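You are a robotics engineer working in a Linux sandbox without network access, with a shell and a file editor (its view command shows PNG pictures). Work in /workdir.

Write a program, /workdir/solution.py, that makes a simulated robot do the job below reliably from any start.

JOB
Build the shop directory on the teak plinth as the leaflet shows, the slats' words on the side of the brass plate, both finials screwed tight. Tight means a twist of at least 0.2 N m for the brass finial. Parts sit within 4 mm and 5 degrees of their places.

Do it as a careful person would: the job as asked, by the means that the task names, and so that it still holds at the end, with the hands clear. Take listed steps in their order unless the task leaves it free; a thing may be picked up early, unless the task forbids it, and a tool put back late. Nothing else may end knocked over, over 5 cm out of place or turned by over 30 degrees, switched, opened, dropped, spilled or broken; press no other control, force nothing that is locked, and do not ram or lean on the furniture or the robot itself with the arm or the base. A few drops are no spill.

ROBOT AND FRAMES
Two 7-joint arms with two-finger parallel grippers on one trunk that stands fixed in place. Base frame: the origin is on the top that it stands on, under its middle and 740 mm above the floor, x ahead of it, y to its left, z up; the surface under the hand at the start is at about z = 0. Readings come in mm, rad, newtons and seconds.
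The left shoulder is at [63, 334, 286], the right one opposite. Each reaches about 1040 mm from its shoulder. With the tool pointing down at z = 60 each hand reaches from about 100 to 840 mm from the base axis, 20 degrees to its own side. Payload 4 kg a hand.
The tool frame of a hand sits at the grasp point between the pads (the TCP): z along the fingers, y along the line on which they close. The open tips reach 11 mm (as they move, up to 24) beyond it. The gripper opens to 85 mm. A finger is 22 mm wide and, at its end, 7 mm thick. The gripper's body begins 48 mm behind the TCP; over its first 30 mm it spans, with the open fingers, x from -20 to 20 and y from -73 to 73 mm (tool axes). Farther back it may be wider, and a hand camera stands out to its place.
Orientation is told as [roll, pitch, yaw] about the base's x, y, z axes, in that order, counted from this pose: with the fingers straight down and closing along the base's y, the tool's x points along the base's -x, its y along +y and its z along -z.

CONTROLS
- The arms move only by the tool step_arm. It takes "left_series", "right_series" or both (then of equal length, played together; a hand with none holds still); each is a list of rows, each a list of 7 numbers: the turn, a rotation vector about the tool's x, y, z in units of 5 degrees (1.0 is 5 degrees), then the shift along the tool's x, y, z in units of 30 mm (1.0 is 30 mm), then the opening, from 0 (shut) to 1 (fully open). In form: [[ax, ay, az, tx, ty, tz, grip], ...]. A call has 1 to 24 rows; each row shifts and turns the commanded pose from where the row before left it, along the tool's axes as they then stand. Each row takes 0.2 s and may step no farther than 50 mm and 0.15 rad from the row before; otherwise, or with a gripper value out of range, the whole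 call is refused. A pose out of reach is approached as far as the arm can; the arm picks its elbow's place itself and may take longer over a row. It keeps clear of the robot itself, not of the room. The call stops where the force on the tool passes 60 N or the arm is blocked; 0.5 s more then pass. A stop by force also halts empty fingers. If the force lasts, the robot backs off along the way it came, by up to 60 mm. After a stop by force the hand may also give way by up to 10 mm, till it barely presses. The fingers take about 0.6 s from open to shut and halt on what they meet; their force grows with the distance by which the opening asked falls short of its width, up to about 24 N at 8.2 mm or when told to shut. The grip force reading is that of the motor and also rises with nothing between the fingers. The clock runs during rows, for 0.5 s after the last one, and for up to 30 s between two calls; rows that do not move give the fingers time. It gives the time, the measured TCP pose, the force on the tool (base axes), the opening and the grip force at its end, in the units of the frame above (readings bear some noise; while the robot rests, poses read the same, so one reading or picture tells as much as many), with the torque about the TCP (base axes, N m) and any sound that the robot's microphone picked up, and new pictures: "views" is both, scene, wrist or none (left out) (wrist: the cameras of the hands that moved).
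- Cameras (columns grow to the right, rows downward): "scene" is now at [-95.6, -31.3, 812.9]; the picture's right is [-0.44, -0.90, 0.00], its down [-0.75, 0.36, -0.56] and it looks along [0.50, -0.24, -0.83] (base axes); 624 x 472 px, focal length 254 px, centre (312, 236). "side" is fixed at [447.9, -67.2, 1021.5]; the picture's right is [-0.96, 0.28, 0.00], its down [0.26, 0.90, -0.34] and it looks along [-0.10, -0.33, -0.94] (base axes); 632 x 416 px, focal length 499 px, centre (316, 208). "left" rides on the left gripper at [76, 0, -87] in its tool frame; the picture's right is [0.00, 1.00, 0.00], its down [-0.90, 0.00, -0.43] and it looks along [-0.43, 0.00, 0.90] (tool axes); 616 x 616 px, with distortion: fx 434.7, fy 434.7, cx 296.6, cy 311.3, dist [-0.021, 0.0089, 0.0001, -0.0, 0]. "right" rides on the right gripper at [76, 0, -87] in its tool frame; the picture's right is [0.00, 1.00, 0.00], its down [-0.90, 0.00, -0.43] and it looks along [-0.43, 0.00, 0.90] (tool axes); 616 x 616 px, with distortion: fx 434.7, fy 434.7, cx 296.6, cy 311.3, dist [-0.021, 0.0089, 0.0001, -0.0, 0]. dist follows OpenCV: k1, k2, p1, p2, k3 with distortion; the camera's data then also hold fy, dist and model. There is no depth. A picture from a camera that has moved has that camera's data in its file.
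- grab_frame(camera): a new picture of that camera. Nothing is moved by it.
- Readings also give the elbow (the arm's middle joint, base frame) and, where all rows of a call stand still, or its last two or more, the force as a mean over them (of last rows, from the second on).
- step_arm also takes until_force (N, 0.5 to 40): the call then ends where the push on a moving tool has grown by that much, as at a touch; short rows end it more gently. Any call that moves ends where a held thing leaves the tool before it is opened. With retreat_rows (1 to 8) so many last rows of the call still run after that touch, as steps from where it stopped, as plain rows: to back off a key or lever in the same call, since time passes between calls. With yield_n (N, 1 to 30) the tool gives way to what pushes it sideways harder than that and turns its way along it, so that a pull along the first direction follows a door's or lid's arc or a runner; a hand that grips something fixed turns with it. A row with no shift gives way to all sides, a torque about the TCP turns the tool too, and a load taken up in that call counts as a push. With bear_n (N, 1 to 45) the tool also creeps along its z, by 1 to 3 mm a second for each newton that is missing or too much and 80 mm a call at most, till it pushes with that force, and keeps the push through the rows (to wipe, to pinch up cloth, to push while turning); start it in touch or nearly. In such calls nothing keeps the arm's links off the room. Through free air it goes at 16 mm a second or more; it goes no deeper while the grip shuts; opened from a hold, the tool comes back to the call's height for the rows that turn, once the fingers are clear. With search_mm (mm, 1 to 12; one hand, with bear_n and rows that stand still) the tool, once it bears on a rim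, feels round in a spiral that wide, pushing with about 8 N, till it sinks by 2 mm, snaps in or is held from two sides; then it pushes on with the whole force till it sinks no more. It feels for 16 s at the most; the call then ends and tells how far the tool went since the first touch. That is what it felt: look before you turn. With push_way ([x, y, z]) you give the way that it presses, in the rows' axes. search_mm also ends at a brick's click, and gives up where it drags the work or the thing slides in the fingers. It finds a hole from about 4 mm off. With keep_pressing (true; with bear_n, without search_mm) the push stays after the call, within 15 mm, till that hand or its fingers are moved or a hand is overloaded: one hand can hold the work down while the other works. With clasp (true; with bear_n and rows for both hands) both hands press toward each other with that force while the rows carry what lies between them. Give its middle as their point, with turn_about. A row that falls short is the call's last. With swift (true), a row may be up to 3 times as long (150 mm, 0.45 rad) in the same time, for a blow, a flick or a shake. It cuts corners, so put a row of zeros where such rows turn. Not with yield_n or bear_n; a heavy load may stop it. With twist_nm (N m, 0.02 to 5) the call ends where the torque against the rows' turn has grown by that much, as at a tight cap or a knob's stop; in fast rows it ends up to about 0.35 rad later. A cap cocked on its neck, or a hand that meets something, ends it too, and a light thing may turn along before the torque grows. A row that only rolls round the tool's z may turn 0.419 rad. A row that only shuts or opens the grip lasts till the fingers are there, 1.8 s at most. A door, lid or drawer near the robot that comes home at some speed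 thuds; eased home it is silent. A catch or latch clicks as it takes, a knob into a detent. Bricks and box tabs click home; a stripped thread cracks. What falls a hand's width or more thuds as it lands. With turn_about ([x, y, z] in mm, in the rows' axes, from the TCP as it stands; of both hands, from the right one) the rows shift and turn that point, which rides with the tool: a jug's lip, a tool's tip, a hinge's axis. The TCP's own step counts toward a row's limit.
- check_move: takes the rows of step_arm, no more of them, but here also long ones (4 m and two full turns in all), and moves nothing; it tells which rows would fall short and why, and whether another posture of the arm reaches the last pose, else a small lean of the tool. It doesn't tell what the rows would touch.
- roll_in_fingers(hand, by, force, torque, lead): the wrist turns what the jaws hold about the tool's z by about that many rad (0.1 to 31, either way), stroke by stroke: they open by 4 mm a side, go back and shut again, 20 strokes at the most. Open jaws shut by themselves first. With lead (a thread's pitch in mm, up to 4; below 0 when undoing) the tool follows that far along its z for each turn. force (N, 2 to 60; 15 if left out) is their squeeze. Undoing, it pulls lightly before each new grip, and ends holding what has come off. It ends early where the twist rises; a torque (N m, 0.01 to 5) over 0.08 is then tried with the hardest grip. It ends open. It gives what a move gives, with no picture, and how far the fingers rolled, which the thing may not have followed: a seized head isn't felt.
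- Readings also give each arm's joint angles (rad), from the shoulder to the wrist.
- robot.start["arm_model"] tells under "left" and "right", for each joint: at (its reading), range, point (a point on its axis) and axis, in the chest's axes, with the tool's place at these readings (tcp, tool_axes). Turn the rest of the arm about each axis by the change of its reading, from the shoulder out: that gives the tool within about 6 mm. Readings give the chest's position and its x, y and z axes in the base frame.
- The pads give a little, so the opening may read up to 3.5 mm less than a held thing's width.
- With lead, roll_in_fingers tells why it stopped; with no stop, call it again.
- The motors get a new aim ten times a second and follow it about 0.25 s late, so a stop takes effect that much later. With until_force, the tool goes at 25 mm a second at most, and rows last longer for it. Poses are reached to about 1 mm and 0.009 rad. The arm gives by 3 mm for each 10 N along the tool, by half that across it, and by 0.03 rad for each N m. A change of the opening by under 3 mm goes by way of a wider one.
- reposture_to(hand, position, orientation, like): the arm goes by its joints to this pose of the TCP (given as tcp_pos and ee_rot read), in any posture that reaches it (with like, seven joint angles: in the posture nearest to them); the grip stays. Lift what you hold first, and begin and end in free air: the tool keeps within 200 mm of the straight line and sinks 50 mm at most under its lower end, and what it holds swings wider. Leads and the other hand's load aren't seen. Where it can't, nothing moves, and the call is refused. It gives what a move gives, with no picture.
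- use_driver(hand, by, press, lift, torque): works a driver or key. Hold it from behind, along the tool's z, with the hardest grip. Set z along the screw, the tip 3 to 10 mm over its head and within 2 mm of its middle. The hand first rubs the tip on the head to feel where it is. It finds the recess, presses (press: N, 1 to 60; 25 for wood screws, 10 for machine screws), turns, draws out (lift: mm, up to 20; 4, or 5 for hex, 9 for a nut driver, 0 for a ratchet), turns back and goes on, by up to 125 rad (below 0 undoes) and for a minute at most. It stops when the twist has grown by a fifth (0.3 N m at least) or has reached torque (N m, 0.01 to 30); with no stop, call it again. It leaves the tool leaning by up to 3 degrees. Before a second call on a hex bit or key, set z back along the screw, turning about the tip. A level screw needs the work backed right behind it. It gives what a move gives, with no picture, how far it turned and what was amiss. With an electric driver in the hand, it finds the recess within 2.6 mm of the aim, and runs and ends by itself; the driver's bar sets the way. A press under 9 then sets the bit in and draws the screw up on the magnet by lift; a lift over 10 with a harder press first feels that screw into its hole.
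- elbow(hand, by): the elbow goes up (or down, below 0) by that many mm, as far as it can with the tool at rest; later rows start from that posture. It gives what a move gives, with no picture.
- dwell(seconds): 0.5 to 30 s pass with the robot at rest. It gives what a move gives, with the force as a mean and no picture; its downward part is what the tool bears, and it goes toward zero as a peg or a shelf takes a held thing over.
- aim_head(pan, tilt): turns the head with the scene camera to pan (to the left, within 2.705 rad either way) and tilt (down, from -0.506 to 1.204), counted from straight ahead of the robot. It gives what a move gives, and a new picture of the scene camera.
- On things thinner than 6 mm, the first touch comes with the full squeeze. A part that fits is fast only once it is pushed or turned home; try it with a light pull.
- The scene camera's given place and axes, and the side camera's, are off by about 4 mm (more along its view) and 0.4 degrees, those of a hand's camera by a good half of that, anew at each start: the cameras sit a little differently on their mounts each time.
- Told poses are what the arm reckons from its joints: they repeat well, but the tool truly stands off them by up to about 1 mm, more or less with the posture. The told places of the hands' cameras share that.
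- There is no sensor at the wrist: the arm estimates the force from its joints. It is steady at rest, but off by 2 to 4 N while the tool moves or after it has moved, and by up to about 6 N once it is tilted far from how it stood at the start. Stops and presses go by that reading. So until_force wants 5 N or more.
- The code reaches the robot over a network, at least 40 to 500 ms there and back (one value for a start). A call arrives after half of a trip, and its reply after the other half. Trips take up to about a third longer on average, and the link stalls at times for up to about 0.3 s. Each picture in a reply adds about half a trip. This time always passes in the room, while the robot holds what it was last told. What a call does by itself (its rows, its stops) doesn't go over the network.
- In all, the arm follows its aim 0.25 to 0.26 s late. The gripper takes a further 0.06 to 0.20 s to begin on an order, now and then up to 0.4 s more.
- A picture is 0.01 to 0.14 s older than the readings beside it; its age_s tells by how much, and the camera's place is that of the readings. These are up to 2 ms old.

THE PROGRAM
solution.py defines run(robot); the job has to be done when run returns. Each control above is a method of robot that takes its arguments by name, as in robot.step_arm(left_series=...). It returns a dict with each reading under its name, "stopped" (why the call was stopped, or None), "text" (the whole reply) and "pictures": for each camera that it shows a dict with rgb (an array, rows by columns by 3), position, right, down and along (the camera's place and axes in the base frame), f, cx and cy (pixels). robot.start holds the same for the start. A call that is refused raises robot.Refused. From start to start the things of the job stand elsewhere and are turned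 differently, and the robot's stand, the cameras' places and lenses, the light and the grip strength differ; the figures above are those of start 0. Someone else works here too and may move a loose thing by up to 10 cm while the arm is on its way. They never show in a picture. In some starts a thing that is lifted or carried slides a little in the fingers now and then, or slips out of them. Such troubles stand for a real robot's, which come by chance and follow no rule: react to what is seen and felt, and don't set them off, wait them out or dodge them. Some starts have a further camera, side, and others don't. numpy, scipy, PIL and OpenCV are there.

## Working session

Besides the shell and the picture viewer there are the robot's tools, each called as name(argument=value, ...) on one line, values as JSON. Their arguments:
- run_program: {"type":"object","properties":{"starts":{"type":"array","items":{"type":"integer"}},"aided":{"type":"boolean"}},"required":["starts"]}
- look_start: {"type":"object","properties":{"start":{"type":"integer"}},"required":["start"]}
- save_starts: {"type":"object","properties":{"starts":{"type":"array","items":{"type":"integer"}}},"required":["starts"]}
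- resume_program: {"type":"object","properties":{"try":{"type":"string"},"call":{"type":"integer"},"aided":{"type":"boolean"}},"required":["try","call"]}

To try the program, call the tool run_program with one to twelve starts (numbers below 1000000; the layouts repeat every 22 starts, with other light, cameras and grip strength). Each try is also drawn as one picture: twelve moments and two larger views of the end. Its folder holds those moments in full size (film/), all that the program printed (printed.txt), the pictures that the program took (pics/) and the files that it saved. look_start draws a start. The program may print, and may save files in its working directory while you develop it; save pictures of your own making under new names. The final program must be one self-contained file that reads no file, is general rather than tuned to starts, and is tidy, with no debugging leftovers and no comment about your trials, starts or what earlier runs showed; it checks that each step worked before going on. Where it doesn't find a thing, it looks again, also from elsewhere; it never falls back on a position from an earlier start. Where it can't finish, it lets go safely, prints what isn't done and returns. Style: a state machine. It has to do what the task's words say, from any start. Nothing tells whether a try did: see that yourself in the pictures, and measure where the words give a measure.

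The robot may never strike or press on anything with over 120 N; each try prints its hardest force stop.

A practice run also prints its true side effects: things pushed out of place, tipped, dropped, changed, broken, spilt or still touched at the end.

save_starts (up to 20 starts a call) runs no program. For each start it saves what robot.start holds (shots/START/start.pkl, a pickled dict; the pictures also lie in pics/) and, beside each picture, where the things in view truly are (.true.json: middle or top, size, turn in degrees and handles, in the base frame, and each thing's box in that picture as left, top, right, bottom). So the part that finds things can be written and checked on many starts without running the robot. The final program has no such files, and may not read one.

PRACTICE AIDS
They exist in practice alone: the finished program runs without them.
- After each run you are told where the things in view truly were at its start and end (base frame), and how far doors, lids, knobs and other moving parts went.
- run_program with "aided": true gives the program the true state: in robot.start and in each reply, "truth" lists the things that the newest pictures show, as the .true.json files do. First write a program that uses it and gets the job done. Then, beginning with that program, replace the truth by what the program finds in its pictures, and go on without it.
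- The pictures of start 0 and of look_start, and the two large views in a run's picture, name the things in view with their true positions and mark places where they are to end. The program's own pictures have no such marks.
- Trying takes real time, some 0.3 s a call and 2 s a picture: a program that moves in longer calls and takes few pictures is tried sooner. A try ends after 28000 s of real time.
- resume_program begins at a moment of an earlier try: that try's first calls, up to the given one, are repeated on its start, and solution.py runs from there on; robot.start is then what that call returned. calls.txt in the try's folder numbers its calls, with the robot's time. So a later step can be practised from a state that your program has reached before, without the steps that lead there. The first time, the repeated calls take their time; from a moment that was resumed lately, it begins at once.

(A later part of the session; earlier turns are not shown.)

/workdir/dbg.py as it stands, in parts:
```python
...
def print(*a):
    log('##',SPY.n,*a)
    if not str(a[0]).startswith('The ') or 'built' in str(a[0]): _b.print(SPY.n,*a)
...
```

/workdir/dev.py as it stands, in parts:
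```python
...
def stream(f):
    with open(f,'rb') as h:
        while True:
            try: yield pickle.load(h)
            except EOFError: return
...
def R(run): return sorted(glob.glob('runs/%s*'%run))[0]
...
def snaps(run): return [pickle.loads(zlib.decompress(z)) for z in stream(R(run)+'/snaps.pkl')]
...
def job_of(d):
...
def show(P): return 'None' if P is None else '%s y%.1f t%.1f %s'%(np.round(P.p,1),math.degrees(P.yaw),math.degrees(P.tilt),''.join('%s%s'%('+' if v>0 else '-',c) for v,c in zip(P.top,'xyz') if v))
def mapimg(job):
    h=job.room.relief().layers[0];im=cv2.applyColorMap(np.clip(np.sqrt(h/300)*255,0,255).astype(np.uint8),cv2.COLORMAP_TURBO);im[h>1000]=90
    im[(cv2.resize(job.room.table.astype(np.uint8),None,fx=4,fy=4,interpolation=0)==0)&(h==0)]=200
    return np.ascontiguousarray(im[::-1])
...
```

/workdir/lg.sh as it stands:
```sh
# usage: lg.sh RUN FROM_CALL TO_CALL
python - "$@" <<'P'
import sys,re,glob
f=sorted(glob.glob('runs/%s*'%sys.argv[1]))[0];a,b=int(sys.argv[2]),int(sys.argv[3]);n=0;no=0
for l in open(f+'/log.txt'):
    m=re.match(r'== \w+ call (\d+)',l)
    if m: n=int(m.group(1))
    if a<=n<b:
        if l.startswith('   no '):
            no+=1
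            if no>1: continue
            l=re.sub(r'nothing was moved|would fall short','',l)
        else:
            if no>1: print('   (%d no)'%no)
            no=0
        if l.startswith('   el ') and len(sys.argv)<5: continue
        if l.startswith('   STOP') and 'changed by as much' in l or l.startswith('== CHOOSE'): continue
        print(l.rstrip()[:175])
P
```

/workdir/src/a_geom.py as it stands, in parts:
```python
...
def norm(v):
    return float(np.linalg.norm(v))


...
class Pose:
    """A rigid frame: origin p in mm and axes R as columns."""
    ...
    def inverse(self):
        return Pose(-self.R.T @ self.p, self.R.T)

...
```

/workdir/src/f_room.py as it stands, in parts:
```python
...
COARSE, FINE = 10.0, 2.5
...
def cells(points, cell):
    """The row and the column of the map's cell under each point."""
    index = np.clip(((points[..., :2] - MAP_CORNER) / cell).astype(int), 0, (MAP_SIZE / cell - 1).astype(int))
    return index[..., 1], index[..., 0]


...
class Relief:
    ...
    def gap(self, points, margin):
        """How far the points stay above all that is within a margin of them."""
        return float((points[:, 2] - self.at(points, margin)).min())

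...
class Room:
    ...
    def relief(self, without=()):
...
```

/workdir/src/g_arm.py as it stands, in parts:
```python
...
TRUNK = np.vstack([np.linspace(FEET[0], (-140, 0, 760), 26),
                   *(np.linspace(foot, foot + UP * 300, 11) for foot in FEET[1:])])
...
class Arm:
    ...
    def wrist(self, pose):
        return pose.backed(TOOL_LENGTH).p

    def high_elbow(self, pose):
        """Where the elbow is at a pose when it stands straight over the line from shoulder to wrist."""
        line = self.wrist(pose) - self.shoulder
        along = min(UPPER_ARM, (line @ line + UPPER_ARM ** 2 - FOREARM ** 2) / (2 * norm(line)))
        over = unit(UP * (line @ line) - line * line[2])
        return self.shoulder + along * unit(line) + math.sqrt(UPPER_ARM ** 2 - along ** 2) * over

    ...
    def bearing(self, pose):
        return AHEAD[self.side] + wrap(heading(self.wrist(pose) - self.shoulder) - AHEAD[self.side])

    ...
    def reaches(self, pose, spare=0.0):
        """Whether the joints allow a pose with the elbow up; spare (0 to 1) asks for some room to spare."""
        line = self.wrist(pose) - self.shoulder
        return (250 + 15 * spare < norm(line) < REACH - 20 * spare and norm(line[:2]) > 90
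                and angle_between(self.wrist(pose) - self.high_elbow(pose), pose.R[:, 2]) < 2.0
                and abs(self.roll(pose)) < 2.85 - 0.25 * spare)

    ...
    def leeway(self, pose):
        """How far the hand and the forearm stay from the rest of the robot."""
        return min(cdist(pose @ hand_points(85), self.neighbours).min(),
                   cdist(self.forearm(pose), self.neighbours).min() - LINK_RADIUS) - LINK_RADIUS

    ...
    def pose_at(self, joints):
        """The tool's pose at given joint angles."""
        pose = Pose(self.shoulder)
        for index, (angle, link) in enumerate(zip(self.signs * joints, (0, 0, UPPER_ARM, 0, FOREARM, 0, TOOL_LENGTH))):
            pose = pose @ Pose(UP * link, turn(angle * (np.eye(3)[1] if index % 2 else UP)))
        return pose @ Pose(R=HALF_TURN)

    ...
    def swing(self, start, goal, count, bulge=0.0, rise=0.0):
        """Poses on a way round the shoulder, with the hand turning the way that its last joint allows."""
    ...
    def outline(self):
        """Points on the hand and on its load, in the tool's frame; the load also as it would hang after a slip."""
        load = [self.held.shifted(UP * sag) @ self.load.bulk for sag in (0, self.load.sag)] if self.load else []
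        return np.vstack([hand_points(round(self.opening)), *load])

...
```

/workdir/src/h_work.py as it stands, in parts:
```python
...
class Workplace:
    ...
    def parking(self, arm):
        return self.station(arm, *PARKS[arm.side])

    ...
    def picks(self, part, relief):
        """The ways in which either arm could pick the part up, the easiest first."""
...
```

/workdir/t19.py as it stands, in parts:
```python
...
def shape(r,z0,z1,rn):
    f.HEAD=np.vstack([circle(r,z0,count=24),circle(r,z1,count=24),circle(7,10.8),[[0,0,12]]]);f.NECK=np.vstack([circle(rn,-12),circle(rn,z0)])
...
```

```bash
cd /workdir && sh lg.sh 037_start19 38 482 | cut -c1-200 | grep -v '^   view\|^   hop\|plate' | head -170
```

```text
== LOCATE call 61 t=118 cpu=7 blue slat
  fit blue slat [  44.2 -155.9   19.5] y-101.8 t7.2 -y m0.94 from [  38.3 -154.5   15. ] y-101.9 t17.1 +z
  fit blue slat [  44.4 -156.8   15.7] y-101.7 t0.0 -y m0.96 from [  44.2 -155.9   19.5] y-101.8 t7.2 -y
   read blue slat False [  44.4 -156.8   15.7] y78.3 t0.0 +y
== PLAN call 70 t=146 cpu=8 blue slat
== REGRASP call 72 t=155 cpu=8 blue slat
  NUDGE?
  nudged False [  44.4 -156.8   15.7] y78.3 t0.0 +y
  CLEAR?
  fit white slat [  66.1 -159.9   21. ] y78.3 t0.0 +z m0.99 from [  66.5 -160.    21. ] y78.3 t0.0 +z
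  pick left white slat grasp [ 8.8  0.  24.1] lean20
   push 84 [  67.8 -151.4   45.5] short 0.2 F [ 1.8  0.1 -0.6]
  picked 86 5.9
  put left [ 305. -125.   13.] y112.5 t0.0 +z lean20
   push 91 [ 301.8 -117.4   37.8] short 1.1 F [ 1.8 -0.8 -0.4]
  cleared True
== LOCATE call 93 t=194 cpu=9 blue slat
  fit blue slat [  43.8 -157.    15.7] y78.3 t0.0 +y m0.95 from [  44.4 -156.8   15.7] y78.3 t0.0 +y
   read blue slat False [  43.8 -157.    15.7] y78.3 t0.0 +y
== PLAN call 98 t=211 cpu=10 blue slat
== REGRASP call 99 t=218 cpu=10 blue slat
  pick left blue slat grasp [66.6 14.7  0. ] lean20
   push 106 [ 56.9 -92.9  30.5] short 0.2 F [1.1 0.3 0. ]
  picked 108 25.5
  put left [ 245.  -275.    11.4] y90.0 t0.0 +y lean20
   TEXT 110 the right upper arm leant on something, up to 26 N
   TEXT 110 heard: thud
   TEXT 110 stopped (left hand): the held thing left the tool; the commanded pose is now the measured one
   STOP 110 stopped (left hand): the held thing left the tool; the commanded pose is now the measured
## 110 Trouble the blue slat slipped out of the fingers
== RECOVER call 110 t=239 cpu=11 blue slat
== FIND_PLINTH call 112 t=242 cpu=11 blue slat
  fit plinth [ 165.6 -545.8   19.5] y-78.3 t0.0 +z m0.81 from [ 165.6 -545.7   19.5] y-78.3 t0.0 +z
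== LOCATE call 125 t=265 cpu=11 blue slat
  fit blue slat [ 248.2 -260.4    3. ] y163.9 t0.0 -y m0.92 from [ 198.4 -262.    15. ] y86.8 t0.5 +y
  fit blue slat [ 248.3 -260.4    3. ] y164.0 t0.0 -y m0.92 from [ 248.2 -260.4    3. ] y163.9 t0.0 -y
   read blue slat True [ 248.3 -260.4    3. ] y-16.0 t0.0 -y
== PLAN call 142 t=322 cpu=15 blue slat
== REGRASP call 145 t=329 cpu=15 blue slat
  pick left blue slat grasp [-33.6 -22.9  -0. ] lean20
   push 155 [ 216.5 -251.    25.4] short -0.5 F [ 0.9 -0.2 -0.8]
  picked 157 26.0
   TEXT 162 heard: thud
## 162 Trouble the blue slat slipped out of the fingers
== RECOVER call 162 t=362 cpu=16 blue slat
== TAKE_STOCK call 164 t=364 cpu=16 blue slat
  SURVEY
   TEXT 173 right hand out of reach, approached as far as the arm can: row 1
   TEXT 181 right hand out of reach, approached as far as the arm can: row 1
   TEXT 188 right hand out of reach, approached as far as the arm can: row 1
  stock plinth [ 165.6 -545.8   19.5] y-78.3 t0.0 +z
  stock slat rack [  44.  -156.6    8.5] y-12.2 t0.0 +z
  stock post holder [ 204.  -884.9   16. ] y-117.6 t0.0 +z
  stock first post [ 185.5 -920.4  100. ] y60.3 t0.0 +z
  stock second post [ 222.6 -849.3  100. ] y60.7 t0.0 +z
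  stock blue slat [200.4  19.8  15. ] y125.4 t44.8 +z
  stock yellow slat [ -60.2 -135.9   21. ] y-101.3 t0.0 +z
  stock green slat [ 148.2 -176.4   21. ] y-102.4 t0.0 +z
  stock white slat [ 305. -125.   13.] y112.5 t0.0 +z
  stock red slat [ -17.6 -144.3   21. ] y-101.7 t0.0 +z
  stock black slat [ 109.  -156.7   21. ] y-102.2 t0.0 +z
  stock top rail [ -10.  -757.9    7. ] y94.2 t0.0 +z
  stock first finial [ 131.6 -739.    12. ] y15.4 t0.0 +z
  stock second finial [  70.3 -876.2   12. ] y16.2 t0.0 +z
== FIND_PLINTH call 191 t=406 cpu=20 blue slat
  fit plinth [ 165.8 -545.7   19.5] y-78.2 t0.0 +z m0.82 from [ 165.6 -545.8   19.5] y-78.3 t0.0 +z
== LOCATE call 201 t=426 cpu=20 blue slat
   TEXT 207 right hand out of reach, approached as far as the arm can: row 1
  fit blue slat [152.1  -2.    3. ] y5.9 t0.0 -y m0.97 from [200.4  19.8  15. ] y125.4 t44.8 +z
   TEXT 222 right hand out of reach, approached as far as the arm can: row 1
  fit blue slat [152.5  -2.1   3. ] y5.8 t0.0 -y m0.98 from [152.1  -2.    3. ] y5.9 t0.0 -y
   read blue slat False [152.5  -2.1   3. ] y5.8 t0.0 +y
== PLAN call 224 t=465 cpu=23 blue slat
== REGRASP call 225 t=467 cpu=23 blue slat
   TEXT 231 right hand out of reach, approached as far as the arm can: row 1
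  pick right blue slat grasp [42.  21.3  0. ] lean0
   push 246 [193.5   2.   23.9] short -0.4 F [-0.1 -1.4  1.4]
  picked 248 26.0
   TEXT 254 right hand out of reach, approached as far as the arm can: row 1
  put left [185.  -5.  13.] y112.5 t0.0 +z lean0
   push 272 [202.8 -47.3  36.6] short 0.7 F [ 0.  -1.5  3.7]
== LOCATE call 274 t=557 cpu=26 blue slat
   TEXT 283 right hand out of reach, approached as far as the arm can: row 1
  fit blue slat [185.4  -4.2  13. ] y112.4 t0.0 +z m0.96 from [185.  -5.  13.] y112.5 t0.0 +z
   read blue slat True [185.4  -4.2  13. ] y-67.6 t0.0 -z
== PLAN call 288 t=579 cpu=27 blue slat
== REGRASP call 289 t=581 cpu=27 blue slat
  pick right blue slat grasp [  0.    0.  -19.9] lean0
   TEXT 304 right hand out of reach, approached as far as the arm can: row 1
   push 308 [185.2  -4.   32.6] short -0.3 F [-1.5  1.8  0.8]
  picked 310 5.9
  put right [185.   -5.   13.1] y135.0 t24.1 -z lean24
   TEXT 316 right hand out of reach, approached as far as the arm can: row 1
   push 317 [191.6   0.5  32.8] short 2.8 F [-2.8  1.6  9.6]
== LOCATE call 319 t=634 cpu=30 blue slat
   TEXT 327 right hand out of reach, approached as far as the arm can: row 1
  fit blue slat [187.3 -10.1  13. ] y135.3 t0.0 -z m0.69 from [185.  -5.  13.] y135.0 t0.0 -z
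   read blue slat True [187.3 -10.1  13. ] y135.3 t0.0 -z
== PLAN call 336 t=663 cpu=31 blue slat
== REGRASP call 337 t=665 cpu=31 blue slat
   TEXT 343 right hand out of reach, approached as far as the arm can: row 1
  pick right blue slat grasp [ -0.    0.  -19.9] lean0
   TEXT 353 right hand out of reach, approached as far as the arm can: row 1
   push 358 [185.1 -12.6  33.4] short 0.5 F [-0.7  0.8  2.5]
## 360 Trouble the fingers did not get hold of the blue slat
== RECOVER call 360 t=705 cpu=36 blue slat
== FIND_PLINTH call 362 t=708 cpu=36 blue slat
   TEXT 371 right hand out of reach, approached as far as the arm can: row 1
  fit plinth [ 165.5 -545.8   19.5] y-78.2 t0.0 +z m0.82 from [ 165.8 -545.7   19.5] y-78.2 t0.0 +z
== LOCATE call 381 t=742 cpu=37 blue slat
   TEXT 388 right hand out of reach, approached as far as the arm can: row 1
  fit blue slat [187.2 -11.2  13. ] y134.8 t0.0 -z m0.69 from [184.8 -12.2  13. ] y134.8 t0.0 -z
   read blue slat True [187.2 -11.2  13. ] y134.8 t0.0 -z
== PLAN call 398 t=772 cpu=38 blue slat
== REGRASP call 399 t=774 cpu=38 blue slat
   TEXT 405 right hand out of reach, approached as far as the arm can: row 1
  pick right blue slat grasp [ 20.    0.  -19.9] lean0
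   TEXT 415 right hand out of reach, approached as far as the arm can: row 1
   push 420 [172.2   0.2  33.3] short 0.4 F [-2.7 -0.1  2.7]
## 422 Trouble the fingers did not get hold of the blue slat
== RECOVER call 422 t=820 cpu=50 blue slat
== TAKE_STOCK call 424 t=822 cpu=50 blue slat
  SURVEY
   TEXT 430 right hand out of reach, approached as far as the arm can: row 1
   TEXT 439 right hand out of reach, approached as far as the arm can: row 1
   TEXT 449 right hand out of reach, approached as far as the arm can: row 1
   TEXT 453 right hand out of reach, approached as far as the arm can: row 1
  stock plinth [ 165.5 -545.8   19.5] y-78.2 t0.0 +z
  stock slat rack [  44.3 -156.7    8.5] y-11.5 t0.0 +z
  stock post holder [ 203.9 -884.6   16. ] y-117.5 t0.0 +z
  stock first post [ 185.4 -920.1  100. ] y61.2 t0.0 +z
  stock second post [ 222.4 -849.2  100. ] y61.7 t0.0 +z
  stock blue slat [186.4 -13.6  13. ] y134.9 t0.0 -z
  stock yellow slat [ -60.3 -135.4   21. ] y-101.4 t0.0 +z
  stock green slat [ 147.2 -179.5   21. ] y-101.9 t0.0 +z
  stock white slat [ 305. -125.   13.] y112.5 t0.0 +z
  stock red slat [ -16.7 -143.6   21. ] y-102.0 t0.0 +z
  stock black slat [ 104.7 -173.6   21. ] y-102.2 t0.0 +z
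  stock top rail [  -9.7 -758.2    7. ] y94.0 t0.0 +z
  stock first finial [ 132.  -739.1   12. ] y-2.1 t0.0 +z
  stock second finial [  70.  -876.2   12. ] y-19.8 t0.0 +z
== FIND_PLINTH call 456 t=873 cpu=54 blue slat
  fit plinth [ 165.8 -545.6   19.5] y-78.1 t0.0 +z m0.82 from [ 165.5 -545.8   19.5] y-78.2 t0.0 +z
== LOCATE call 466 t=893 cpu=54 blue slat
   TEXT 472 right hand out of reach, approached as far as the arm can: row 1
  fit blue slat [189.  -13.1  13. ] y134.9 t0.0 -z m0.67 from [186.4 -13.6  13. ] y134.9 t0.0 -z
   read blue slat True [189.  -13.1  13. ] y134.9 t0.0 -z
Traceback (most recent call last):
  File "solution.py", line 2550, in run
    until_fit(s)
    ~~~~~~~~~^^^
  File "solution.py", line 2529, in until_fit
    try: state=getattr(job,'on_'+state.name.lower())()
               ~~~~~~~~~~~~~~~~~~~~~~~~~~~~~~~~~~~~~^^
  File "solution.py", line 2436, in g
    if before: before(self,*a,**k)
               ~~~~~~^^^^^^^^^^^^^
  File "solution.py", line 2455, in _st
    if SPY.last['time_s']>TIME_CAP and n!='LEAVE': raise RuntimeError('time cap')
                                                   ^^^^^^^^^^^^^^^^^^^^^^^^^^^^^^
RuntimeError: time cap

END call 482 t 920.4 cpu 55.167814598
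```

```bash
cd /workdir && cat > t78.py <<'E'
from dev import *
ss=snaps('037_start14')
for i,d in enumerate(ss): print(i,d.get('n'),d.get('state'),d['arms']['right']['aim'][0].round(),d['arms']['left']['aim'][0].round())
V=list(stream(R('037_start14')+'/views.pkl'))
tool=Pose(*V[21]['tool']);print(show(tool))
job=job_of(ss[-1]);a=job.right;a.aim=a.pose=tool;a.opening=85;a.load=None
a.joints=np.radians([52,-7,-80,140,-3,46,47.])
rel=job.room.relief();park=job.parking(a)
print('bearing',math.degrees(a.bearing(tool)),'leeway',a.leeway(tool),'radius',norm((a.wrist(tool)-a.shoulder)[:2]))
for b in (0,70,-70,-140,-200):
    ps=a.swing(tool,park,41,b,0)
    print(b,[int(rel.gap(p@a.outline(),17.5)) for p in ps[::2]])
    print('   ',[int(a.leeway(p)) for p in ps[::2]], sum(not a.reaches(p) for p in ps))
im=mapimg(job)
for p in a.swing(tool,park,9,0,0):
    for q in p@a.outline():
        r,c=cells(q,FINE);im[im.shape[0]-1-r,c]=255
cv2.imwrite('tmp/a.png',im)
E
python t78.py; sh lg.sh 037_start19 99 112 x | cut -c1-200; grep -n "sure\|halfway" src/*.py
```

```text
0 29 FIND_PLINTH [ 364. -640.  380.] [159. 219. 470.]
1 65 LOCATE [ 364. -640.  380.] [ -47. -171.  108.]
2 83 PLAN [ 364. -640.  380.] [159. 219. 470.]
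3 84 REGRASP [ 364. -640.  380.] [159. 219. 470.]
4 91 LOCATE [ 364. -640.  380.] [ -27. -153.   91.]
5 110 PLAN [ -74. -240.  215.] [159. 219. 470.]
6 111 REGRASP [ -74. -240.  215.] [159. 219. 470.]
7 131 RECOVER [ 364. -640.  380.] [ -36. -266.  372.]
8 133 FIND_PLINTH [ 364. -640.  380.] [ -36. -266.  372.]
9 146 LOCATE [ 105. -515.  235.] [159. 219. 470.]
10 156 RECOVER [  -0. -272.  254.] [159. 219. 470.]
11 174 RECOVER [ -55. -213.  334.] [159. 219. 470.]
12 176 FIND_PLINTH [ -55. -213.  334.] [159. 219. 470.]
13 193 LOCATE [ 105. -515.  235.] [159. 219. 470.]
14 203 RECOVER [   0. -272.  255.] [159. 219. 470.]
[ -54.9 -213.7  160.3] y176.0 t6.1 -z
bearing 139.62753295574848 leeway 65.40243075964825 radius 193.41132648403925
0 [114, 125, 136, 147, 159, 170, 181, 192, 203, 247, 258, 269, 281, -1618, -1607, -1595, -1584, -1572, -1561, -1549, 79]
    [65, 62, 38, -2, -12, -1, 36, 85, 121, 139, 165, 215, 231, 247, 264, 281, 298, 311, 311, 311, 312] 0
70 [114, 125, 136, 147, 159, 203, 214, 225, 236, 247, 228, 203, -1630, -1684, -1696, -1685, -1674, -1663, -1604, -1549, 79]
    [65, 54, 21, -27, -43, -19, 34, 77, 85, 92, 143, 215, 284, 307, 310, 310, 311, 311, 311, 311, 312] 0
-70 [114, 125, 136, 147, 158, 169, 180, 192, 203, 214, 258, 269, 198, 49, 13, -1595, -1584, -1572, -1561, -1549, 79]
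    [65, 68, 51, 27, 26, 38, 57, 91, 103, 116, 131, 148, 168, 188, 211, 235, 260, 286, 311, 311, 312] 0
-140 [114, 125, 136, 147, 158, 169, 180, 192, 203, 214, 225, 253, 231, 123, 39, 24, 35, -1572, -1561, -1549, 79]
    [65, 57, 50, 42, 35, 30, 29, 32, 40, 51, 67, 85, 107, 132, 159, 190, 222, 257, 293, 311, 312] 0
-200 [114, 125, 136, 147, 158, 169, 180, 191, 203, 214, 225, 236, 264, 266, 170, 71, 35, 46, 57, 68, 79]
    [65, 49, 32, 16, 1, -10, -16, -14, -6, 5, 20, 38, 61, 87, 118, 153, 191, 232, 276, 311, 312] 0
== REGRASP call 99 t=218 cpu=10 blue slat
  pick left blue slat grasp [66.6 14.7  0. ] lean20
   el 102 repo left tcp [  53. -112.   87.] roll-8 elbow [ 49.  26. 577.] swivel 1 [93. 46.  0. 83.  3. 70.  7.]
   hop 102 left True [  53.1 -111.9   86.8] lean20
   view 22 call 103 left [  52.9 -112.1   86.6] lean20 roll-8
   el 104 step left tcp [  53. -112.   86.] roll-8 elbow [ 50.  26. 577.] swivel 1 [93. 46.  0. 83.  3. 70.  7.]
   el 105 step left tcp [  54. -102.   59.] roll-9 elbow [ 50.  18. 569.] swivel 1 [93. 48.  0. 86.  3. 66.  7.]
   el 106 step left tcp [ 57. -93.  30.] roll-9 elbow [ 51.   9. 558.] swivel 1 [93. 50. -0. 89.  4. 61.  7.]
   push 106 [ 56.9 -92.9  30.5] short 0.2 F [1.1 0.3 0. ]
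   el 107 step left tcp [ 57. -93.  31.] roll-9 elbow [ 51.   9. 558.] swivel 1 [93. 50. -0. 89.  4. 61.  7.]
   el 108 step left tcp [ 57. -92.  70.] roll-9 elbow [ 53.  29. 579.] swivel 1 [92. 46. -1. 88.  4. 66.  7.]
  picked 108 25.5
  put left [ 245.  -275.    11.4] y90.0 t0.0 +y lean20
   el 109 step left tcp [ 57. -92. 320.] roll-9 elbow [ 58. 115. 648.] swivel 2 [ 92.  31.  -1.  66.   4. 103.   9.]
   TEXT 110 the right upper arm leant on something, up to 26 N
   TEXT 110 heard: thud
   TEXT 110 stopped (left hand): the held thing left the tool; the commanded pose is now the measured one
   el 110 repo left tcp [ 202. -196.  206.] roll-15 elbow [138.   1. 537.] swivel 2 [ 78.  53.  -1.  44.   6. 102.  15.]
   STOP 110 stopped (left hand): the held thing left the tool; the commanded pose is now the measured
## 110 Trouble the blue slat slipped out of the fingers
== RECOVER call 110 t=239 cpu=11 blue slat
   el 111 step left tcp [ 200. -198.  209.] roll-15 elbow [136.   2. 539.] swivel 2 [ 78.  53.  -1.  44.   6. 102.  15.]
   el 112 step right tcp [ 366. -638.  380.] roll-0 elbow [ 139. -421.  689.] swivel -2 [-47.  17.  -2.  73.   1.  90.  -0.]
src/b_view.py:110:        """Leaves out of all measurements what a convex body covers."""
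src/d_find.py:50:    """The pixels that a thing would cover, as masks of those sure and those allowed to show its colour.
src/d_find.py:54:    sure, whole = ([np.clip(view.project(points), -2000, 2000) for points in bodies]
src/d_find.py:62:        for mask, outlines in zip(masks, (sure, whole)):
src/d_find.py:75:        (sure, allowed), window = cover(view, thing, pose)
src/d_find.py:77:        total += float((sure * (0.7 * colour - 0.4) + 0.3 * allowed * colour).sum())
src/e_parts.py:92:    sure = 0.68
src/e_parts.py:114:        """The bodies or faces that are sure to show its colour. The sides of a glossy thing mirror the table."""
src/e_parts.py:149:        """How well the pictures bear out its edges and colour at a pose, from 0 to 1; above sure it is seen."""
src/e_parts.py:197:    sure = 0.5
src/e_parts.py:240:    halfway_ups = []
src/e_parts.py:296:    sure = 0.73
src/e_parts.py:362:    halfway_ups = [turn([-0.42, 0, 0]) @ -UP]
src/e_parts.py:369:        self.sure = 0.68 if colour in ("white", "black") else 0.55
src/e_parts.py:423:    sure = 0.6
src/e_parts.py:427:    halfway_ups = [vec(0, y, z) for y in (-0.79, 0.79) for z in (-0.61, 0.61)]
src/e_parts.py:457:    sure = 0.62
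src/e_parts.py:462:    halfway_ups = [sign * axis for axis in np.eye(3)[:2] for sign in (-1, 1)]
src/h_work.py:204:        if fits[0][0] < thing.sure or norm(fits[0][1].p - guess.p) > 12:
src/h_work.py:215:            if merit > thing.sure and as_viewed:
src/h_work.py:219:            if merit < 0.6 * thing.sure:
src/i_job.py:88:                or self.relay(part, part.halfway_ups) or self.relay(part, [part.pose.top])
src/i_job.py:188:    def measure_load(self, views):
src/i_job.py:199:    def measure_socket(self, views, post):
src/i_job.py:207:    def measure_frame(self, view, part, edges):
src/i_job.py:253:            self.measure_load(views)
src/i_job.py:254:            seat = arm.carrying(self.measure_socket(views, post) @ home).shifted(0.3 * to_camera)
src/i_job.py:268:        self.measure_load([view])
src/i_job.py:271:        frame = self.measure_frame(view, self.posts[int(side > 0)], POST_TOP_EDGES)
src/i_job.py:294:            self.measure_load([view])
src/i_job.py:295:            frame = self.measure_frame(view, near, POST_TOP_EDGES)
```

```bash
cd /workdir && cat src/e_parts.py
```

```text
# ---------------------------------------------------------------- the parts
# A part's frame has its origin in the middle of its body, with z up and x along its length when it is in place.
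# The brass plate and the words face -y. A post's groove faces +x.

SLAT_ORDER = ("blue", "yellow", "green", "white", "red", "black")
PLINTH_SIZE = vec(250, 110, 39)
POST_SIZE = vec(22, 22, 188)
SLAT_SIZE = vec(150, 6, 26)
RAIL_SIZE = vec(200, 28, 14)
FINIAL_SIZE = vec(26.8, 26.8, 24)
RACK_SIZE, RACK_FLOOR = vec(250, 110, 17), 8.0
HOLDER_SIZE, HOLDER_PITCH = vec(150, 70, 32), 80.0
SOCKET_X, SOCKET_WIDTH, SOCKET_DEPTH = 79.0, 22.7, 30.6
GROOVE_FLOOR, GROOVE_MOUTH = 3.6, 10.0
STUD_X, STUD_LENGTH, TENON = -3.0, 23.0, 30.0
HOLE_X, HOLE_RADIUS = 82.0, 3.6
DECK = PLINTH_SIZE[2] / 2
FRAME_TOP = DECK + POST_SIZE[2] - SOCKET_DEPTH

UPRIGHT = np.eye(3)
ON_FACE = turn([-math.pi / 2, 0, 0])
ON_END = turn([0, math.pi / 2, 0])
UPSIDE_DOWN = turn([math.pi, 0, 0])
HALF_TURN = turn([0, 0, math.pi])


def corners(size):
    return box(*[(-side / 2, side / 2) for side in size])


def rim(size, z, x=0.0, trim=0.0, face=UP):
    """The four edges of a level rectangle, shortened by trim at the corners."""
    a, b = size[0] / 2, size[1] / 2
    return ([((x - a + trim, s * b, z), (x + a - trim, s * b, z), face, (0, s, 0)) for s in (-1, 1)]
            + [((x + s * a, trim - b, z), (x + s * a, b - trim, z), face, (s, 0, 0)) for s in (-1, 1)])


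def face_rim(size, normal, trim=0.0):
    """The four edges of one face of a box."""
    R = np.round(turn_onto(UP, normal))
    turned = np.abs(R.T) @ size
    return [[R @ np.array(item, float) for item in edge] for edge in rim(turned, turned[2] / 2, trim=trim)]


def uprights(size):
    return [(corner, corner * [1, 1, -1], np.sign(corner) * [1, 0, 0], np.sign(corner) * [0, 1, 0])
            for corner in corners(size)[::2]]


def circle(radius, z, x=0.0, count=12):
    return np.array([vec(x, 0, z) + radius * direction(2 * math.pi * k / count) for k in range(count)])


def ring(radius, z, x=0.0, face=UP, count=12):
    points = circle(radius, z, x, count)
    return [(a, b, face, unit((a + b) / 2 - vec(x, 0, z))) for a, b in zip(points, np.roll(points, 1, 0))]


def post_top():
    half, mouth = POST_SIZE[0] / 2, GROOVE_MOUTH / 2
    outline = [(half, -mouth), (half, -half), (-half, -half), (-half, half), (half, half), (half, mouth),
               (GROOVE_FLOOR, mouth), (GROOVE_FLOOR, -mouth), (half, -mouth)]
    return [((*a, POST_SIZE[2] / 2), (*b, POST_SIZE[2] / 2), UP) for a, b in zip(outline, outline[1:])]


SOCKET_EDGES = [Edges(rim([SOCKET_WIDTH] * 2, DECK, x, trim=1), 4, dark=-1) for x in (-SOCKET_X, SOCKET_X)]
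PLINTH_EDGES = Edges(rim(PLINTH_SIZE, DECK, trim=7), 12) + SOCKET_EDGES[0] + SOCKET_EDGES[1]
POST_TOP_EDGES = Edges(post_top(), 3)
POST_FOOT_EDGES = Edges(rim(POST_SIZE, -POST_SIZE[2] / 2, trim=1, face=-UP), 3, dark=1)
TENON_EDGES = Edges(rim(POST_SIZE, TENON - POST_SIZE[2] / 2, trim=1, face=-UP), 3)
HOLE_EDGES = Edges([edge for x in (-HOLE_X, HOLE_X) for edge in ring(HOLE_RADIUS, RAIL_SIZE[2] / 2, x)])


def steady_score(views, edges, pose, reach=1):
    """How well most of the views bear out the edges."""
    return float(np.median([edge_score([view], edges, pose, reach) for view in views]))


def mean_colour(views, colour, points):
    values, shown = np.concatenate([view.read(colour, points) for view in views], 1)
    return float((values * shown).sum() / max(shown.sum(), 1))


class Thing:
    """A box-like thing on the table: what it looks like, and where it is believed to be."""

    rests = [(UPRIGHT, 0)]
    twins = [UPRIGHT, HALF_TURN]
    glossy = False
    sure = 0.68

    def __init__(self, name, size, colour):
        """rests lists the ways it can lie, as attitude and floor; twins the turns that leave its looks alike."""
        self.name, self.size, self.colour = name, size, colour
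        self.bulk = box(*[np.linspace(-side / 2, side / 2, 2 + int(side / 12)) for side in size])
        self.pose = None

    def contains(self, point):
        return bool(np.all(np.abs(self.pose.inverse() @ point) < self.size / 2 + 3))

    def half_height(self, R):
        return float(-(self.bulk @ R[2]).min())

    def resting(self, place, yaw, attitude, floor=0.0):
        return Pose(at_height(place, floor + self.half_height(attitude)), turn(UP * yaw) @ attitude)

    def bodies(self, pose):
        """The convex bodies that it is made of, as their corners in the room."""
        return [pose @ corners(self.size)]

    def lit(self, pose):
        """The bodies or faces that are sure to show its colour. The sides of a glossy thing mirror the table."""
        if not self.glossy:
            return self.bodies(pose)
        points = corners(self.size)
        return [pose @ points[points[:, axis] * pose.R[2, axis] > 0] for axis in np.flatnonzero(abs(pose.R[2]) > 0.55)]

    def patch(self, attitude):
        """Length and width of the coloured patch that it makes from above, and its height over the middle."""
        length, width, _ = np.abs(attitude) @ self.size
        return length, max(width, 7), self.half_height(attitude) * (1 if self.glossy else 0.5)

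    def focus(self, pose):
        """The point to look at."""
        return np.vstack(self.lit(pose)).mean(0)

    def viewing(self, pose, bearing):
        """The side, slant and distance of two views that tell its pose."""
        extent = np.ptp(self.lit(pose)[0], axis=0).max()
        middle, apart = (heading(pose.R[:, self.size.argmax()]), math.pi / 2) if extent > 60 else (bearing, 0.95)
        return [(middle + sign * apart, 0.45, 140 + 0.7 * extent) for sign in (-1, 1)]

    def edges(self, pose):
        return Edges(face_rim(self.size, pose.top, trim=0.1 * self.size.min()), 7)

    def freedoms(self, pose, lift=0.0, lean=0.0):
        """How far to shift and turn it about its own axes for like effect; lift and lean weigh the unlevel ones."""
        vertical = pose.top != 0
        levers = np.maximum(np.roll(self.size, 1), np.roll(self.size, 2))
        return np.r_[np.where(vertical, lift, 1.0), np.where(vertical, 1.0, lean) * 2 / levers]

    def moves(self, pose, lift=0.0, lean=0.0):
        steps = 4 * self.freedoms(pose, lift, lean)
        return (np.kron(np.eye(2), pose.R.T) * steps[:, None])[steps > 0]

    def merit(self, views, pose):
        """How well the pictures bear out its edges and colour at a pose, from 0 to 1; above sure it is seen."""
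        if pose.p[2] < self.half_height(pose.R) - 3:
            return 0.0
        return 0.7 * edge_score(views, self.edges(pose), pose) + 0.3 * likeness(views, self, pose)

    def by_colour(self, views, pose, lift=0.0, lean=0.0):
        return climb(functools.partial(evidence, views, self), pose, self.moves(pose, lift, lean))

    def fits(self, views, guess):
        """Poses near a guess that the pictures suggest, the plainest first."""
        level = guess.levelled()
        yield self.polish(views, level)
        yield self.grounded(views, self.polish(views, level, 1))
        yield self.polish(views, self.by_colour(views, level))
        level = self.by_colour(views, level, 1)
        yield self.grounded(views, self.polish(views, level, 1))
        for start in (guess, level):
            yield self.polish(views, self.by_colour(views, start, 1, 1), 1, 1)

    def refine(self, views, guess):
        """The merit and the pose of the best fit near a guess."""
        best = -1.0, guess
        for pose in self.fits(views, guess):
            if self.merit(views, pose) > best[0] + 0.03:
                best = self.merit(views, pose), pose
            if best[0] > 0.87 and best[1].top[2]:
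                break
        return best

    def grounded(self, views, pose):
        """Set down on the table, or on another known floor, if it is nearly there."""
        underside = max(0.0, pose.p[2] - self.half_height(pose.R))
        floor = min([0] + [floor for _, floor in self.rests], key=lambda floor: abs(floor - underside))
        if abs(floor - underside) > 3.5:
            return pose
        return self.polish(views, Pose(at_height(pose.p, floor + self.half_height(pose.R)), pose.R))

    def polish(self, views, pose, lift=0.0, lean=0.0):
        """A pose that is nearly right, drawn onto the edges in the pictures."""
        return fit_edges(views, self.edges(pose), pose, 2 * self.freedoms(pose, lift, lean), (8, 5, 3, 2, 2))[0]

    def adopt(self, pose, hint=None):
        """Believes in that one of the poses which look alike that is nearest to the last."""
        hint = hint or self.pose or pose
        self.pose = min((Pose(pose.p, pose.R @ twin) for twin in self.twins), key=hint.angle_to)


class Plinth(Thing):
    sure = 0.5

    def __init__(self):
        super().__init__("plinth", PLINTH_SIZE, "teak")

    def edges(self, pose):
        return PLINTH_EDGES

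    def fits(self, views, guess):
        yield self.polish(views, guess)
        yield self.polish(views, self.by_colour(views, guess))

    def viewing(self, pose, bearing):
        return [(pose.yaw + side, 0.5, 330) for side in (-math.pi / 2, math.pi / 2)]

    def plate_share(self, views, side):
        """How much brass the middle of a long side shows, beyond what its ends do."""
        middle, ends = (self.pose @ box(xs, [side * PLINTH_SIZE[1] / 2], range(-6, 7, 2))
                        for xs in (range(-48, 49, 2), [*range(-110, -70, 2), *range(70, 110, 2)]))
        return max(mean_colour(views, colour, middle) - mean_colour(views, colour, ends)
                   for colour in ("brass", "yellow"))


class Stud(Thing):
    """What stands out of the top rail of a post's stud."""

    def __init__(self):
        super().__init__("stud", vec(6, 6, STUD_LENGTH - RAIL_SIZE[2]), "grey")

    def bodies(self, pose):
        return [pose @ np.vstack([circle(3, sign * self.size[2] / 2) for sign in (-1, 1)])]

    def find(self, views, guess):
        """Its pose within a few millimetres of a guess, or None."""
        merit = functools.partial(evidence, views, self)
        pose = max((guess.shifted(miss) for miss in hexagons(2, 3)), key=merit)
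        pose = climb(merit, pose, np.eye(6)[:2])
        return pose if likeness(views, self, pose) > 0.25 else None


class Part(Thing):
    """A thing to be fitted: its home in the plinth's frame, and the grasps in its own frame that fit it."""

    halfway_ups = []
    best_roll = 0.0
    play = vec(3.5, 3.5, 3.5)
    give, sag = (2.0, 0.03), 0.0

    def __init__(self, name, size, colour, home):
        super().__init__(name, size, colour)
        self.home = home
        self.handled = self.fitted = False
        self.misses = []

    def homes(self):
        return [self.home]

    def sits(self, pose):
        """Whether a pose in the plinth's frame is its home, as far as pictures can tell."""
        return any(np.all(abs(pose.p - home.p) < self.play) and pose.angle_to(home) < 0.07 for home in self.homes())

    def guises(self, pose):
        """Poses that are as good as this one."""
        return [pose]

    def fallen(self):
        """Where to look for it after it has slipped out of the fingers."""
        return Pose(at_height(self.pose.p, 15), self.pose.R)

    def grasp_cost(self, rank):
        return 0.0

    def width(self, grasp):
        return float(self.size[np.abs(grasp.R[:, 1]).argmax()])

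    def tries(self, tool):
        """How often a hand has failed to take it from about this pose."""
        return sum(norm(miss.p - tool.p) < 8 and abs((miss.R * tool.R).sum(0)[1:]).min() > 0.98
                   for miss in self.misses)

    def fit_in_hand(self, views, held, reaches):
        """Its pose in the tool's frame, and how well that fits. give tells how readily it sinks and swings."""
        across, (sink, swing) = np.abs(held.R[1]) > 0.9, self.give
        shifts = np.where(across, 0.3, np.where(np.abs(held.R[2]) > 0.7, sink, 2.0))
        return fit_edges(views, self.held_edges, held, np.r_[shifts, np.where(across, swing, 0.004)], reaches)

    def refit_in_hand(self, views, held, slips, least):
        """The same where it may have slipped far, by one of the slides and swings; such a fit must be above least."""
        pose, share = self.fit_in_hand(views, held, (10, 6, 3, 2, 2))
        if share > 0.8:
            return pose, share
        trials = [held.turned([0, swing, 0], UP * 17).shifted(slide) for slide, swing in slips]
        trials.sort(key=lambda trial: 0.3 * held.angle_to(trial) - steady_score(views, self.held_edges, trial, 2))
        fits = (self.fit_in_hand(views, trial, (4, 3, 2, 2)) for trial in trials[:8])
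        return max([(pose, share), *(fit for fit in fits if fit[1] > least)],
                   key=lambda fit: fit[1] - 0.3 * held.angle_to(fit[0]) - 0.01 * norm(fit[0].p - held.p))


class Post(Part):
    sure = 0.73
    glossy = True
    rests = [(UPRIGHT, 6), (UPRIGHT, 0), (UPRIGHT, 39), (ON_END, 0), (ON_END, 30)]
    twins = [UPRIGHT]
    grasps = [tool_down((0, 0, 74), side * math.pi / 2, lean)
              for sides in ((-1, 1), (0, 2)) for lean in (0, 0.13, 0.26) for side in sides]
    held_edges = POST_TOP_EDGES + Edges(uprights(POST_SIZE), 12) + POST_FOOT_EDGES + TENON_EDGES

    def __init__(self, name, side):
        home = Pose((side * SOCKET_X, 0, FRAME_TOP - POST_SIZE[2] / 2), HALF_TURN if side > 0 else UPRIGHT)
        super().__init__(name, POST_SIZE, "white", home)
        self.bulk = np.vstack([self.bulk, circle(3, POST_SIZE[2] / 2 + STUD_LENGTH, STUD_X, 4)])

    def fallen(self):
        """One that was upright may have landed standing, even on the plinth."""
        return self.resting(self.pose.p, 0, self.pose.R, PLINTH_SIZE[2]) if self.pose.top[2] else super().fallen()

    def grasp_cost(self, rank):
        return rank // 2

    def half_height(self, R):
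        return float(np.abs(R[2]) @ self.size) / 2

    def edges(self, pose):
        return POST_TOP_EDGES if pose.top[2] else super().edges(pose)

    def fits(self, views, guess):
        if not guess.top[2]:
            for pose in super().fits(views, guess):
                yield max((pose @ Pose(R=flip) for flip in (UPRIGHT, UPSIDE_DOWN)),
                          key=functools.partial(self.stud_shows, views))
            return
        for start in (guess, self.by_colour(views, guess), self.by_colour(views, guess, 1)):
            spins = (self.polish(views, start @ Pose.upright((0, 0, 0), k * math.pi / 6), 1) for k in range(12))
            yield max(spins, key=functools.partial(self.groove_shows, views))

    @staticmethod
    def slid(view, held):
        """Its pose in the tool's frame, moved along it to where its head shows."""
        slides = [held.shifted(slide * held.R[:, 2]) for slide in np.arange(-42, 10, 0.5)]
        return max(slides, key=lambda pose: edge_score([view], POST_TOP_EDGES, pose))

    def in_hand(self, views, held):
        """Its foot is the edge that stays while the background changes."""
        held = self.slid(views[0], held)
        swings = [held.turned([0, swing, 0], held @ (UP * 88)) for swing in np.arange(-0.1, 0.1, 0.002)]
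        held = max(swings, key=lambda pose: (steady_score(views, POST_FOOT_EDGES, pose)
                                             + 0.3 * steady_score(views, TENON_EDGES, pose)))
        return self.fit_in_hand(views, held, (2, 2, 2))

    def stud_shows(self, views, pose):
        stud = pose @ box(range(-5, 6), range(-5, 6), POST_SIZE[2] / 2 + np.arange(8, 20, 2))
        return mean_colour(views, "grey", stud) - mean_colour(views, "bare", stud)

    def groove_shows(self, views, pose):
        notch = pose @ box(np.arange(5.5, 10), np.arange(-3, 4), [POST_SIZE[2] / 2])
        return edge_score(views, POST_TOP_EDGES, pose) - 0.3 * mean_colour(views, "white", notch)


class Slat(Part):
    glossy = True
    play = vec(9, 3, 3.5)
    give, sag = (1.0, 0.02), 20.0
    rests = [(UPRIGHT, RACK_FLOOR), (UPRIGHT, 0), (UPRIGHT, 39), (ON_FACE, 0), (ON_FACE, 34)]
    twins = [UPRIGHT, HALF_TURN, UPSIDE_DOWN, HALF_TURN @ UPSIDE_DOWN]
    grasps = [tool_down((36, 0, 23), 0), tool_down((-36, 0, 23), math.pi)]
    halfway_ups = [turn([-0.42, 0, 0]) @ -UP]
    held_edges = Edges(face_rim(SLAT_SIZE, UP), 3) + Edges(uprights(SLAT_SIZE), 4) + Edges(
        [((x, -3, -13), (x, 3, -13), (x / 75, 0, 0)) for x in (-75, 75)], 3)

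    def __init__(self, colour):
        home = Pose((0, 0, DECK + SLAT_SIZE[2] * (SLAT_ORDER.index(colour) + 0.5)))
        super().__init__(colour + " slat", SLAT_SIZE, colour, home)
        self.sure = 0.68 if colour in ("white", "black") else 0.55
        self.read = False

    def viewing(self, pose, bearing):
        if not pose.top[2]:
            return super().viewing(pose, bearing)
        return [(heading(pose.R[:, 1] if self.in_rack(pose) else -pose.R[:, 1]), 0.8, 230), (bearing, 0.2, 220)]

    def in_hand(self, views, held):
        """Where it does not show near its place, it has swung down and hangs by its end."""
        slips = [*itertools.product(box([0], [0], np.arange(-1.5, 15, 1.5)), np.arange(-0.06, 0.6, 0.02)),
                 *itertools.product(box(np.arange(-9, 9.1, 1.5), [0], [0]), np.arange(0, 0.1, 0.02))]
        pose, share = self.refit_in_hand(views, held, slips, 0.8)
        return (pose, share) if share > 0.55 else (held.turned([0, 1.45, 0], UP * 17).shifted(UP * 20), 1.0)

    @staticmethod
    def in_rack(pose):
        return pose.top[2] > 0 and 17 < pose.p[2] < 25

    @staticmethod
    def legible(sight, normal):
        """Whether a face with this normal is seen large enough along a line of sight."""
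        return sight @ normal / norm(sight) ** 2 > 0.0018

    def strokes(self, view, pose):
        """The steps in tone along the left and the right end of the face toward -y, or None for a poor view."""
        x, z = np.meshgrid(np.arange(-62, 62.1, 0.25), np.arange(-2.5 if self.in_rack(pose) else -5, 5.1, 0.25))
        pixels = view.project(pose @ np.stack([x, np.full_like(x, -SLAT_SIZE[1] / 2), z], -1))
        if not self.legible(view.camera.p - pose.p, -pose.R[:, 1]) or view.sample(view.free, pixels).mean() < 0.99:
            return None
        tone = cv2.GaussianBlur(view.sample(view.tone, pixels).mean(2), (0, 0), 1.6)
        steps = tone[:, 4:] - tone[:, :-4]
        return np.array([steps[:, :192], steps[:, -192:]])

    def read_words(self, views):
        """Turns the believed pose so that the words are on its front, the straight-stemmed capitals at the left.

        A blank back is all that needs to be seen while it stands in the rack as it was packed.
        """
        for view in views:
            from_front = (self.pose.inverse() @ view.camera.p)[1] < 0
            pose = self.pose @ Pose(R=UPRIGHT if from_front else HALF_TURN)
            steps = self.strokes(view, pose)
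            if steps is None:
                continue
            if np.percentile(abs(steps), 92) > 0.09:
                left, right = (steps.mean(1) ** 2).mean(1) / (steps ** 2).mean((1, 2))
                self.pose, self.read = pose @ Pose(R=UPRIGHT if left > right else HALF_TURN @ UPSIDE_DOWN), True
                return
            self.read = not from_front and (self.read or self.in_rack(pose) and not self.handled)
            self.pose = pose @ Pose(R=HALF_TURN)


class Rail(Part):
    sure = 0.6
    rests = [(UPRIGHT, 0), (ON_FACE, 0), (UPRIGHT, 39)]
    twins = [UPRIGHT]
    grasps = [tool_down((0, 0, 19), side) for side in (0, math.pi)]
    halfway_ups = [vec(0, y, z) for y in (-0.79, 0.79) for z in (-0.61, 0.61)]
    held_edges = Edges(face_rim(RAIL_SIZE, UP, trim=4), 8) + HOLE_EDGES

    def __init__(self):
        super().__init__("top rail", RAIL_SIZE, "teak", Pose((0, 0, FRAME_TOP + RAIL_SIZE[2] / 2)))

    def homes(self):
        return [self.home, Pose(self.home.p, HALF_TURN)]

    def edges(self, pose):
        return self.held_edges if pose.top[2] > 0 else super().edges(pose)

    def in_hand(self, views, held):
        """Only its holes tell how far along it the fingers are."""
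        slips = itertools.product(box([0], [0], np.arange(-3, 15, 1.5)), np.arange(-0.6, 0.6, 0.02))
        held = self.refit_in_hand(views, held, slips, 0)[0]
        slides = [held.shifted(slide * held.R[:, 0]) for slide in np.arange(-10, 10.1, 0.25)]
        return self.fit_in_hand(views, max(slides, key=lambda pose: edge_score(views, HOLE_EDGES, pose)), (2, 2, 2))

    def adopt(self, pose, hint=None):
        self.pose = Pose(pose.p, pose.R @ UPSIDE_DOWN) if pose.R[2, 2] < 0 else pose


class Finial(Part):
    HEAD = np.vstack([circle(13.4, -5.5), circle(13.4, 7), circle(7, 10.8), [[0, 0, 12]]])
    NECK = np.vstack([circle(8, -12), circle(8, -5.5)])
    HEAD_EDGES = Edges(ring(13.3, 7, count=24) + ring(13.3, -5.5, face=-UP, count=24))
    NECK_EDGES = Edges(ring(8, -12, face=-UP, count=16) + [edge[:3] for edge in ring(3.5, -12, face=-UP)])
    SPINS = [turn(UP * k * math.pi / 6) for k in range(12)]

    sure = 0.62
    best_roll = 1.8
    rests = [(UPRIGHT, 0), (UPRIGHT, 39)]
    twins = [UPRIGHT]
    grasps = [tool_down((0, 0, 14.5), k * math.pi / 6) for k in range(12)]
    halfway_ups = [sign * axis for axis in np.eye(3)[:2] for sign in (-1, 1)]

    def __init__(self, name, side):
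        home = Pose((side * HOLE_X, 0, FRAME_TOP + RAIL_SIZE[2] + FINIAL_SIZE[2] / 2))
        super().__init__(name, FINIAL_SIZE, "brass", home)
        self.bulk = np.vstack([self.HEAD, self.NECK])
        self.tight = False

    def sits(self, pose):
        return self.tight and norm(pose.p - self.home.p) < 4

    def homes(self):
        return [Pose(self.home.p, spin) for spin in self.SPINS]

    def guises(self, pose):
        return [Pose(pose.p, pose.R @ spin) for spin in self.SPINS[:3]] if pose.top[2] else [pose]

    def bodies(self, pose):
        return [pose @ self.HEAD, pose @ self.NECK]

    def patch(self, attitude):
        return 22, 22, 0

    def merit(self, views, pose):
        return 0.3 * edge_score(views, self.HEAD_EDGES, pose) + 0.7 * likeness(views, self, pose)

    def polish(self, views, pose, lift=0.0, lean=0.0):
        return self.by_colour(views, pose, lift, lean)

    def fits(self, views, guess):
        """Its outline tells whether it lies on its side, and the bore in its neck whether it is upside down."""
        middle = self.by_colour(views, Pose(guess.p), 1).p
        attitudes = [UPRIGHT] + [spin @ ON_END for spin in self.SPINS[::2] if self.handled]
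        pose = max((self.by_colour(views, Pose(middle, attitude), 1) for attitude in attitudes),
                   key=functools.partial(evidence, views, self))
        if pose.top[2] and self.handled:
            flipped = Pose(pose.p, UPSIDE_DOWN)
            flipped = fit_edges(views, self.HEAD_EDGES + self.NECK_EDGES, flipped, (1, 1, 1, 0, 0, 0))[0]
            pose = flipped if edge_score(views, self.NECK_EDGES, flipped) > 0.68 else pose
        yield self.grounded(views, pose)
```

```bash
cd /workdir && cat > t79.py <<'E'
from dev import *
ss=snaps('037_start19')
d=[d for d in ss if d['n']==99][0]
job=job_of(d);a=job.left;s=job.by['blue slat']
rel=job.room.relief(without=[s])
for arm,pose,grasp in job.picks(s,rel):
    if arm is a and norm(grasp.p-[66.6,14.7,0])<1: break
a.load,a.held,a.opening=s,grasp.inverse(),25
j0=np.radians([92,31,-1,66,4,103,9.]);j1=np.radians([78,53,-1,44,6,102,15.])
r=job.right;pk=job.parking(r)
upper=np.linspace(r.shoulder,r.high_elbow(pk),12)
for t in np.linspace(0,1.5,16):
    p=a.pose_at(j0+t*(j1-j0));L=p@a.held@s.bulk
    print('%.1f'%t,p.p.round(),'hand',round(a.leeway(p)),'load-trunk',round(cdist(L,TRUNK).min()-48),'load-upper',round(cdist(L,upper).min()-48),'sag',round(cdist(p@a.outline(),upper).min()-48),L[cdist(L,upper).min(1).argmin()].round())
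E
python t79.py
```

```text
0.0 [ 64. -90. 318.] hand 46 load-trunk 52 load-upper 58 sag 58 [  48. -231.  300.]
0.1 [  75. -104.  309.] hand 62 load-trunk 37 load-upper 42 sag 42 [  61. -245.  291.]
0.2 [  87. -117.  300.] hand 56 load-trunk 26 load-upper 29 sag 29 [  75. -259.  288.]
0.3 [  99. -130.  290.] hand 42 load-trunk 14 load-upper 19 sag 19 [  72. -269.  278.]
0.4 [ 112. -142.  280.] hand 29 load-trunk 5 load-upper 12 sag 12 [  79. -280.  268.]
0.5 [ 126. -153.  269.] hand 20 load-trunk 5 load-upper 13 sag 13 [  94. -292.  258.]
0.6 [ 140. -164.  258.] hand 18 load-trunk 10 load-upper 22 sag 11 [ 111. -303.  247.]
0.7 [ 155. -173.  247.] hand 19 load-trunk 22 load-upper 38 sag 2 [ 127. -313.  235.]
0.8 [ 170. -182.  235.] hand 19 load-trunk 37 load-upper 56 sag 3 [ 145. -322.  223.]
0.9 [ 186. -190.  222.] hand 28 load-trunk 54 load-upper 77 sag 6 [ 162. -330.  211.]
1.0 [ 202. -197.  209.] hand 42 load-trunk 73 load-upper 99 sag 11 [ 180. -338.  198.]
1.1 [ 218. -203.  196.] hand 59 load-trunk 91 load-upper 122 sag 25 [ 199. -344.  185.]
1.2 [ 235. -208.  183.] hand 78 load-trunk 110 load-upper 145 sag 43 [ 218. -338.  172.]
1.3 [ 251. -212.  169.] hand 91 load-trunk 128 load-upper 168 sag 59 [ 236. -342.  158.]
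1.4 [ 268. -215.  155.] hand 105 load-trunk 147 load-upper 191 sag 75 [ 255. -333.  144.]
1.5 [ 285. -217.  140.] hand 119 load-trunk 166 load-upper 215 sag 93 [ 274. -336.  130.]
```

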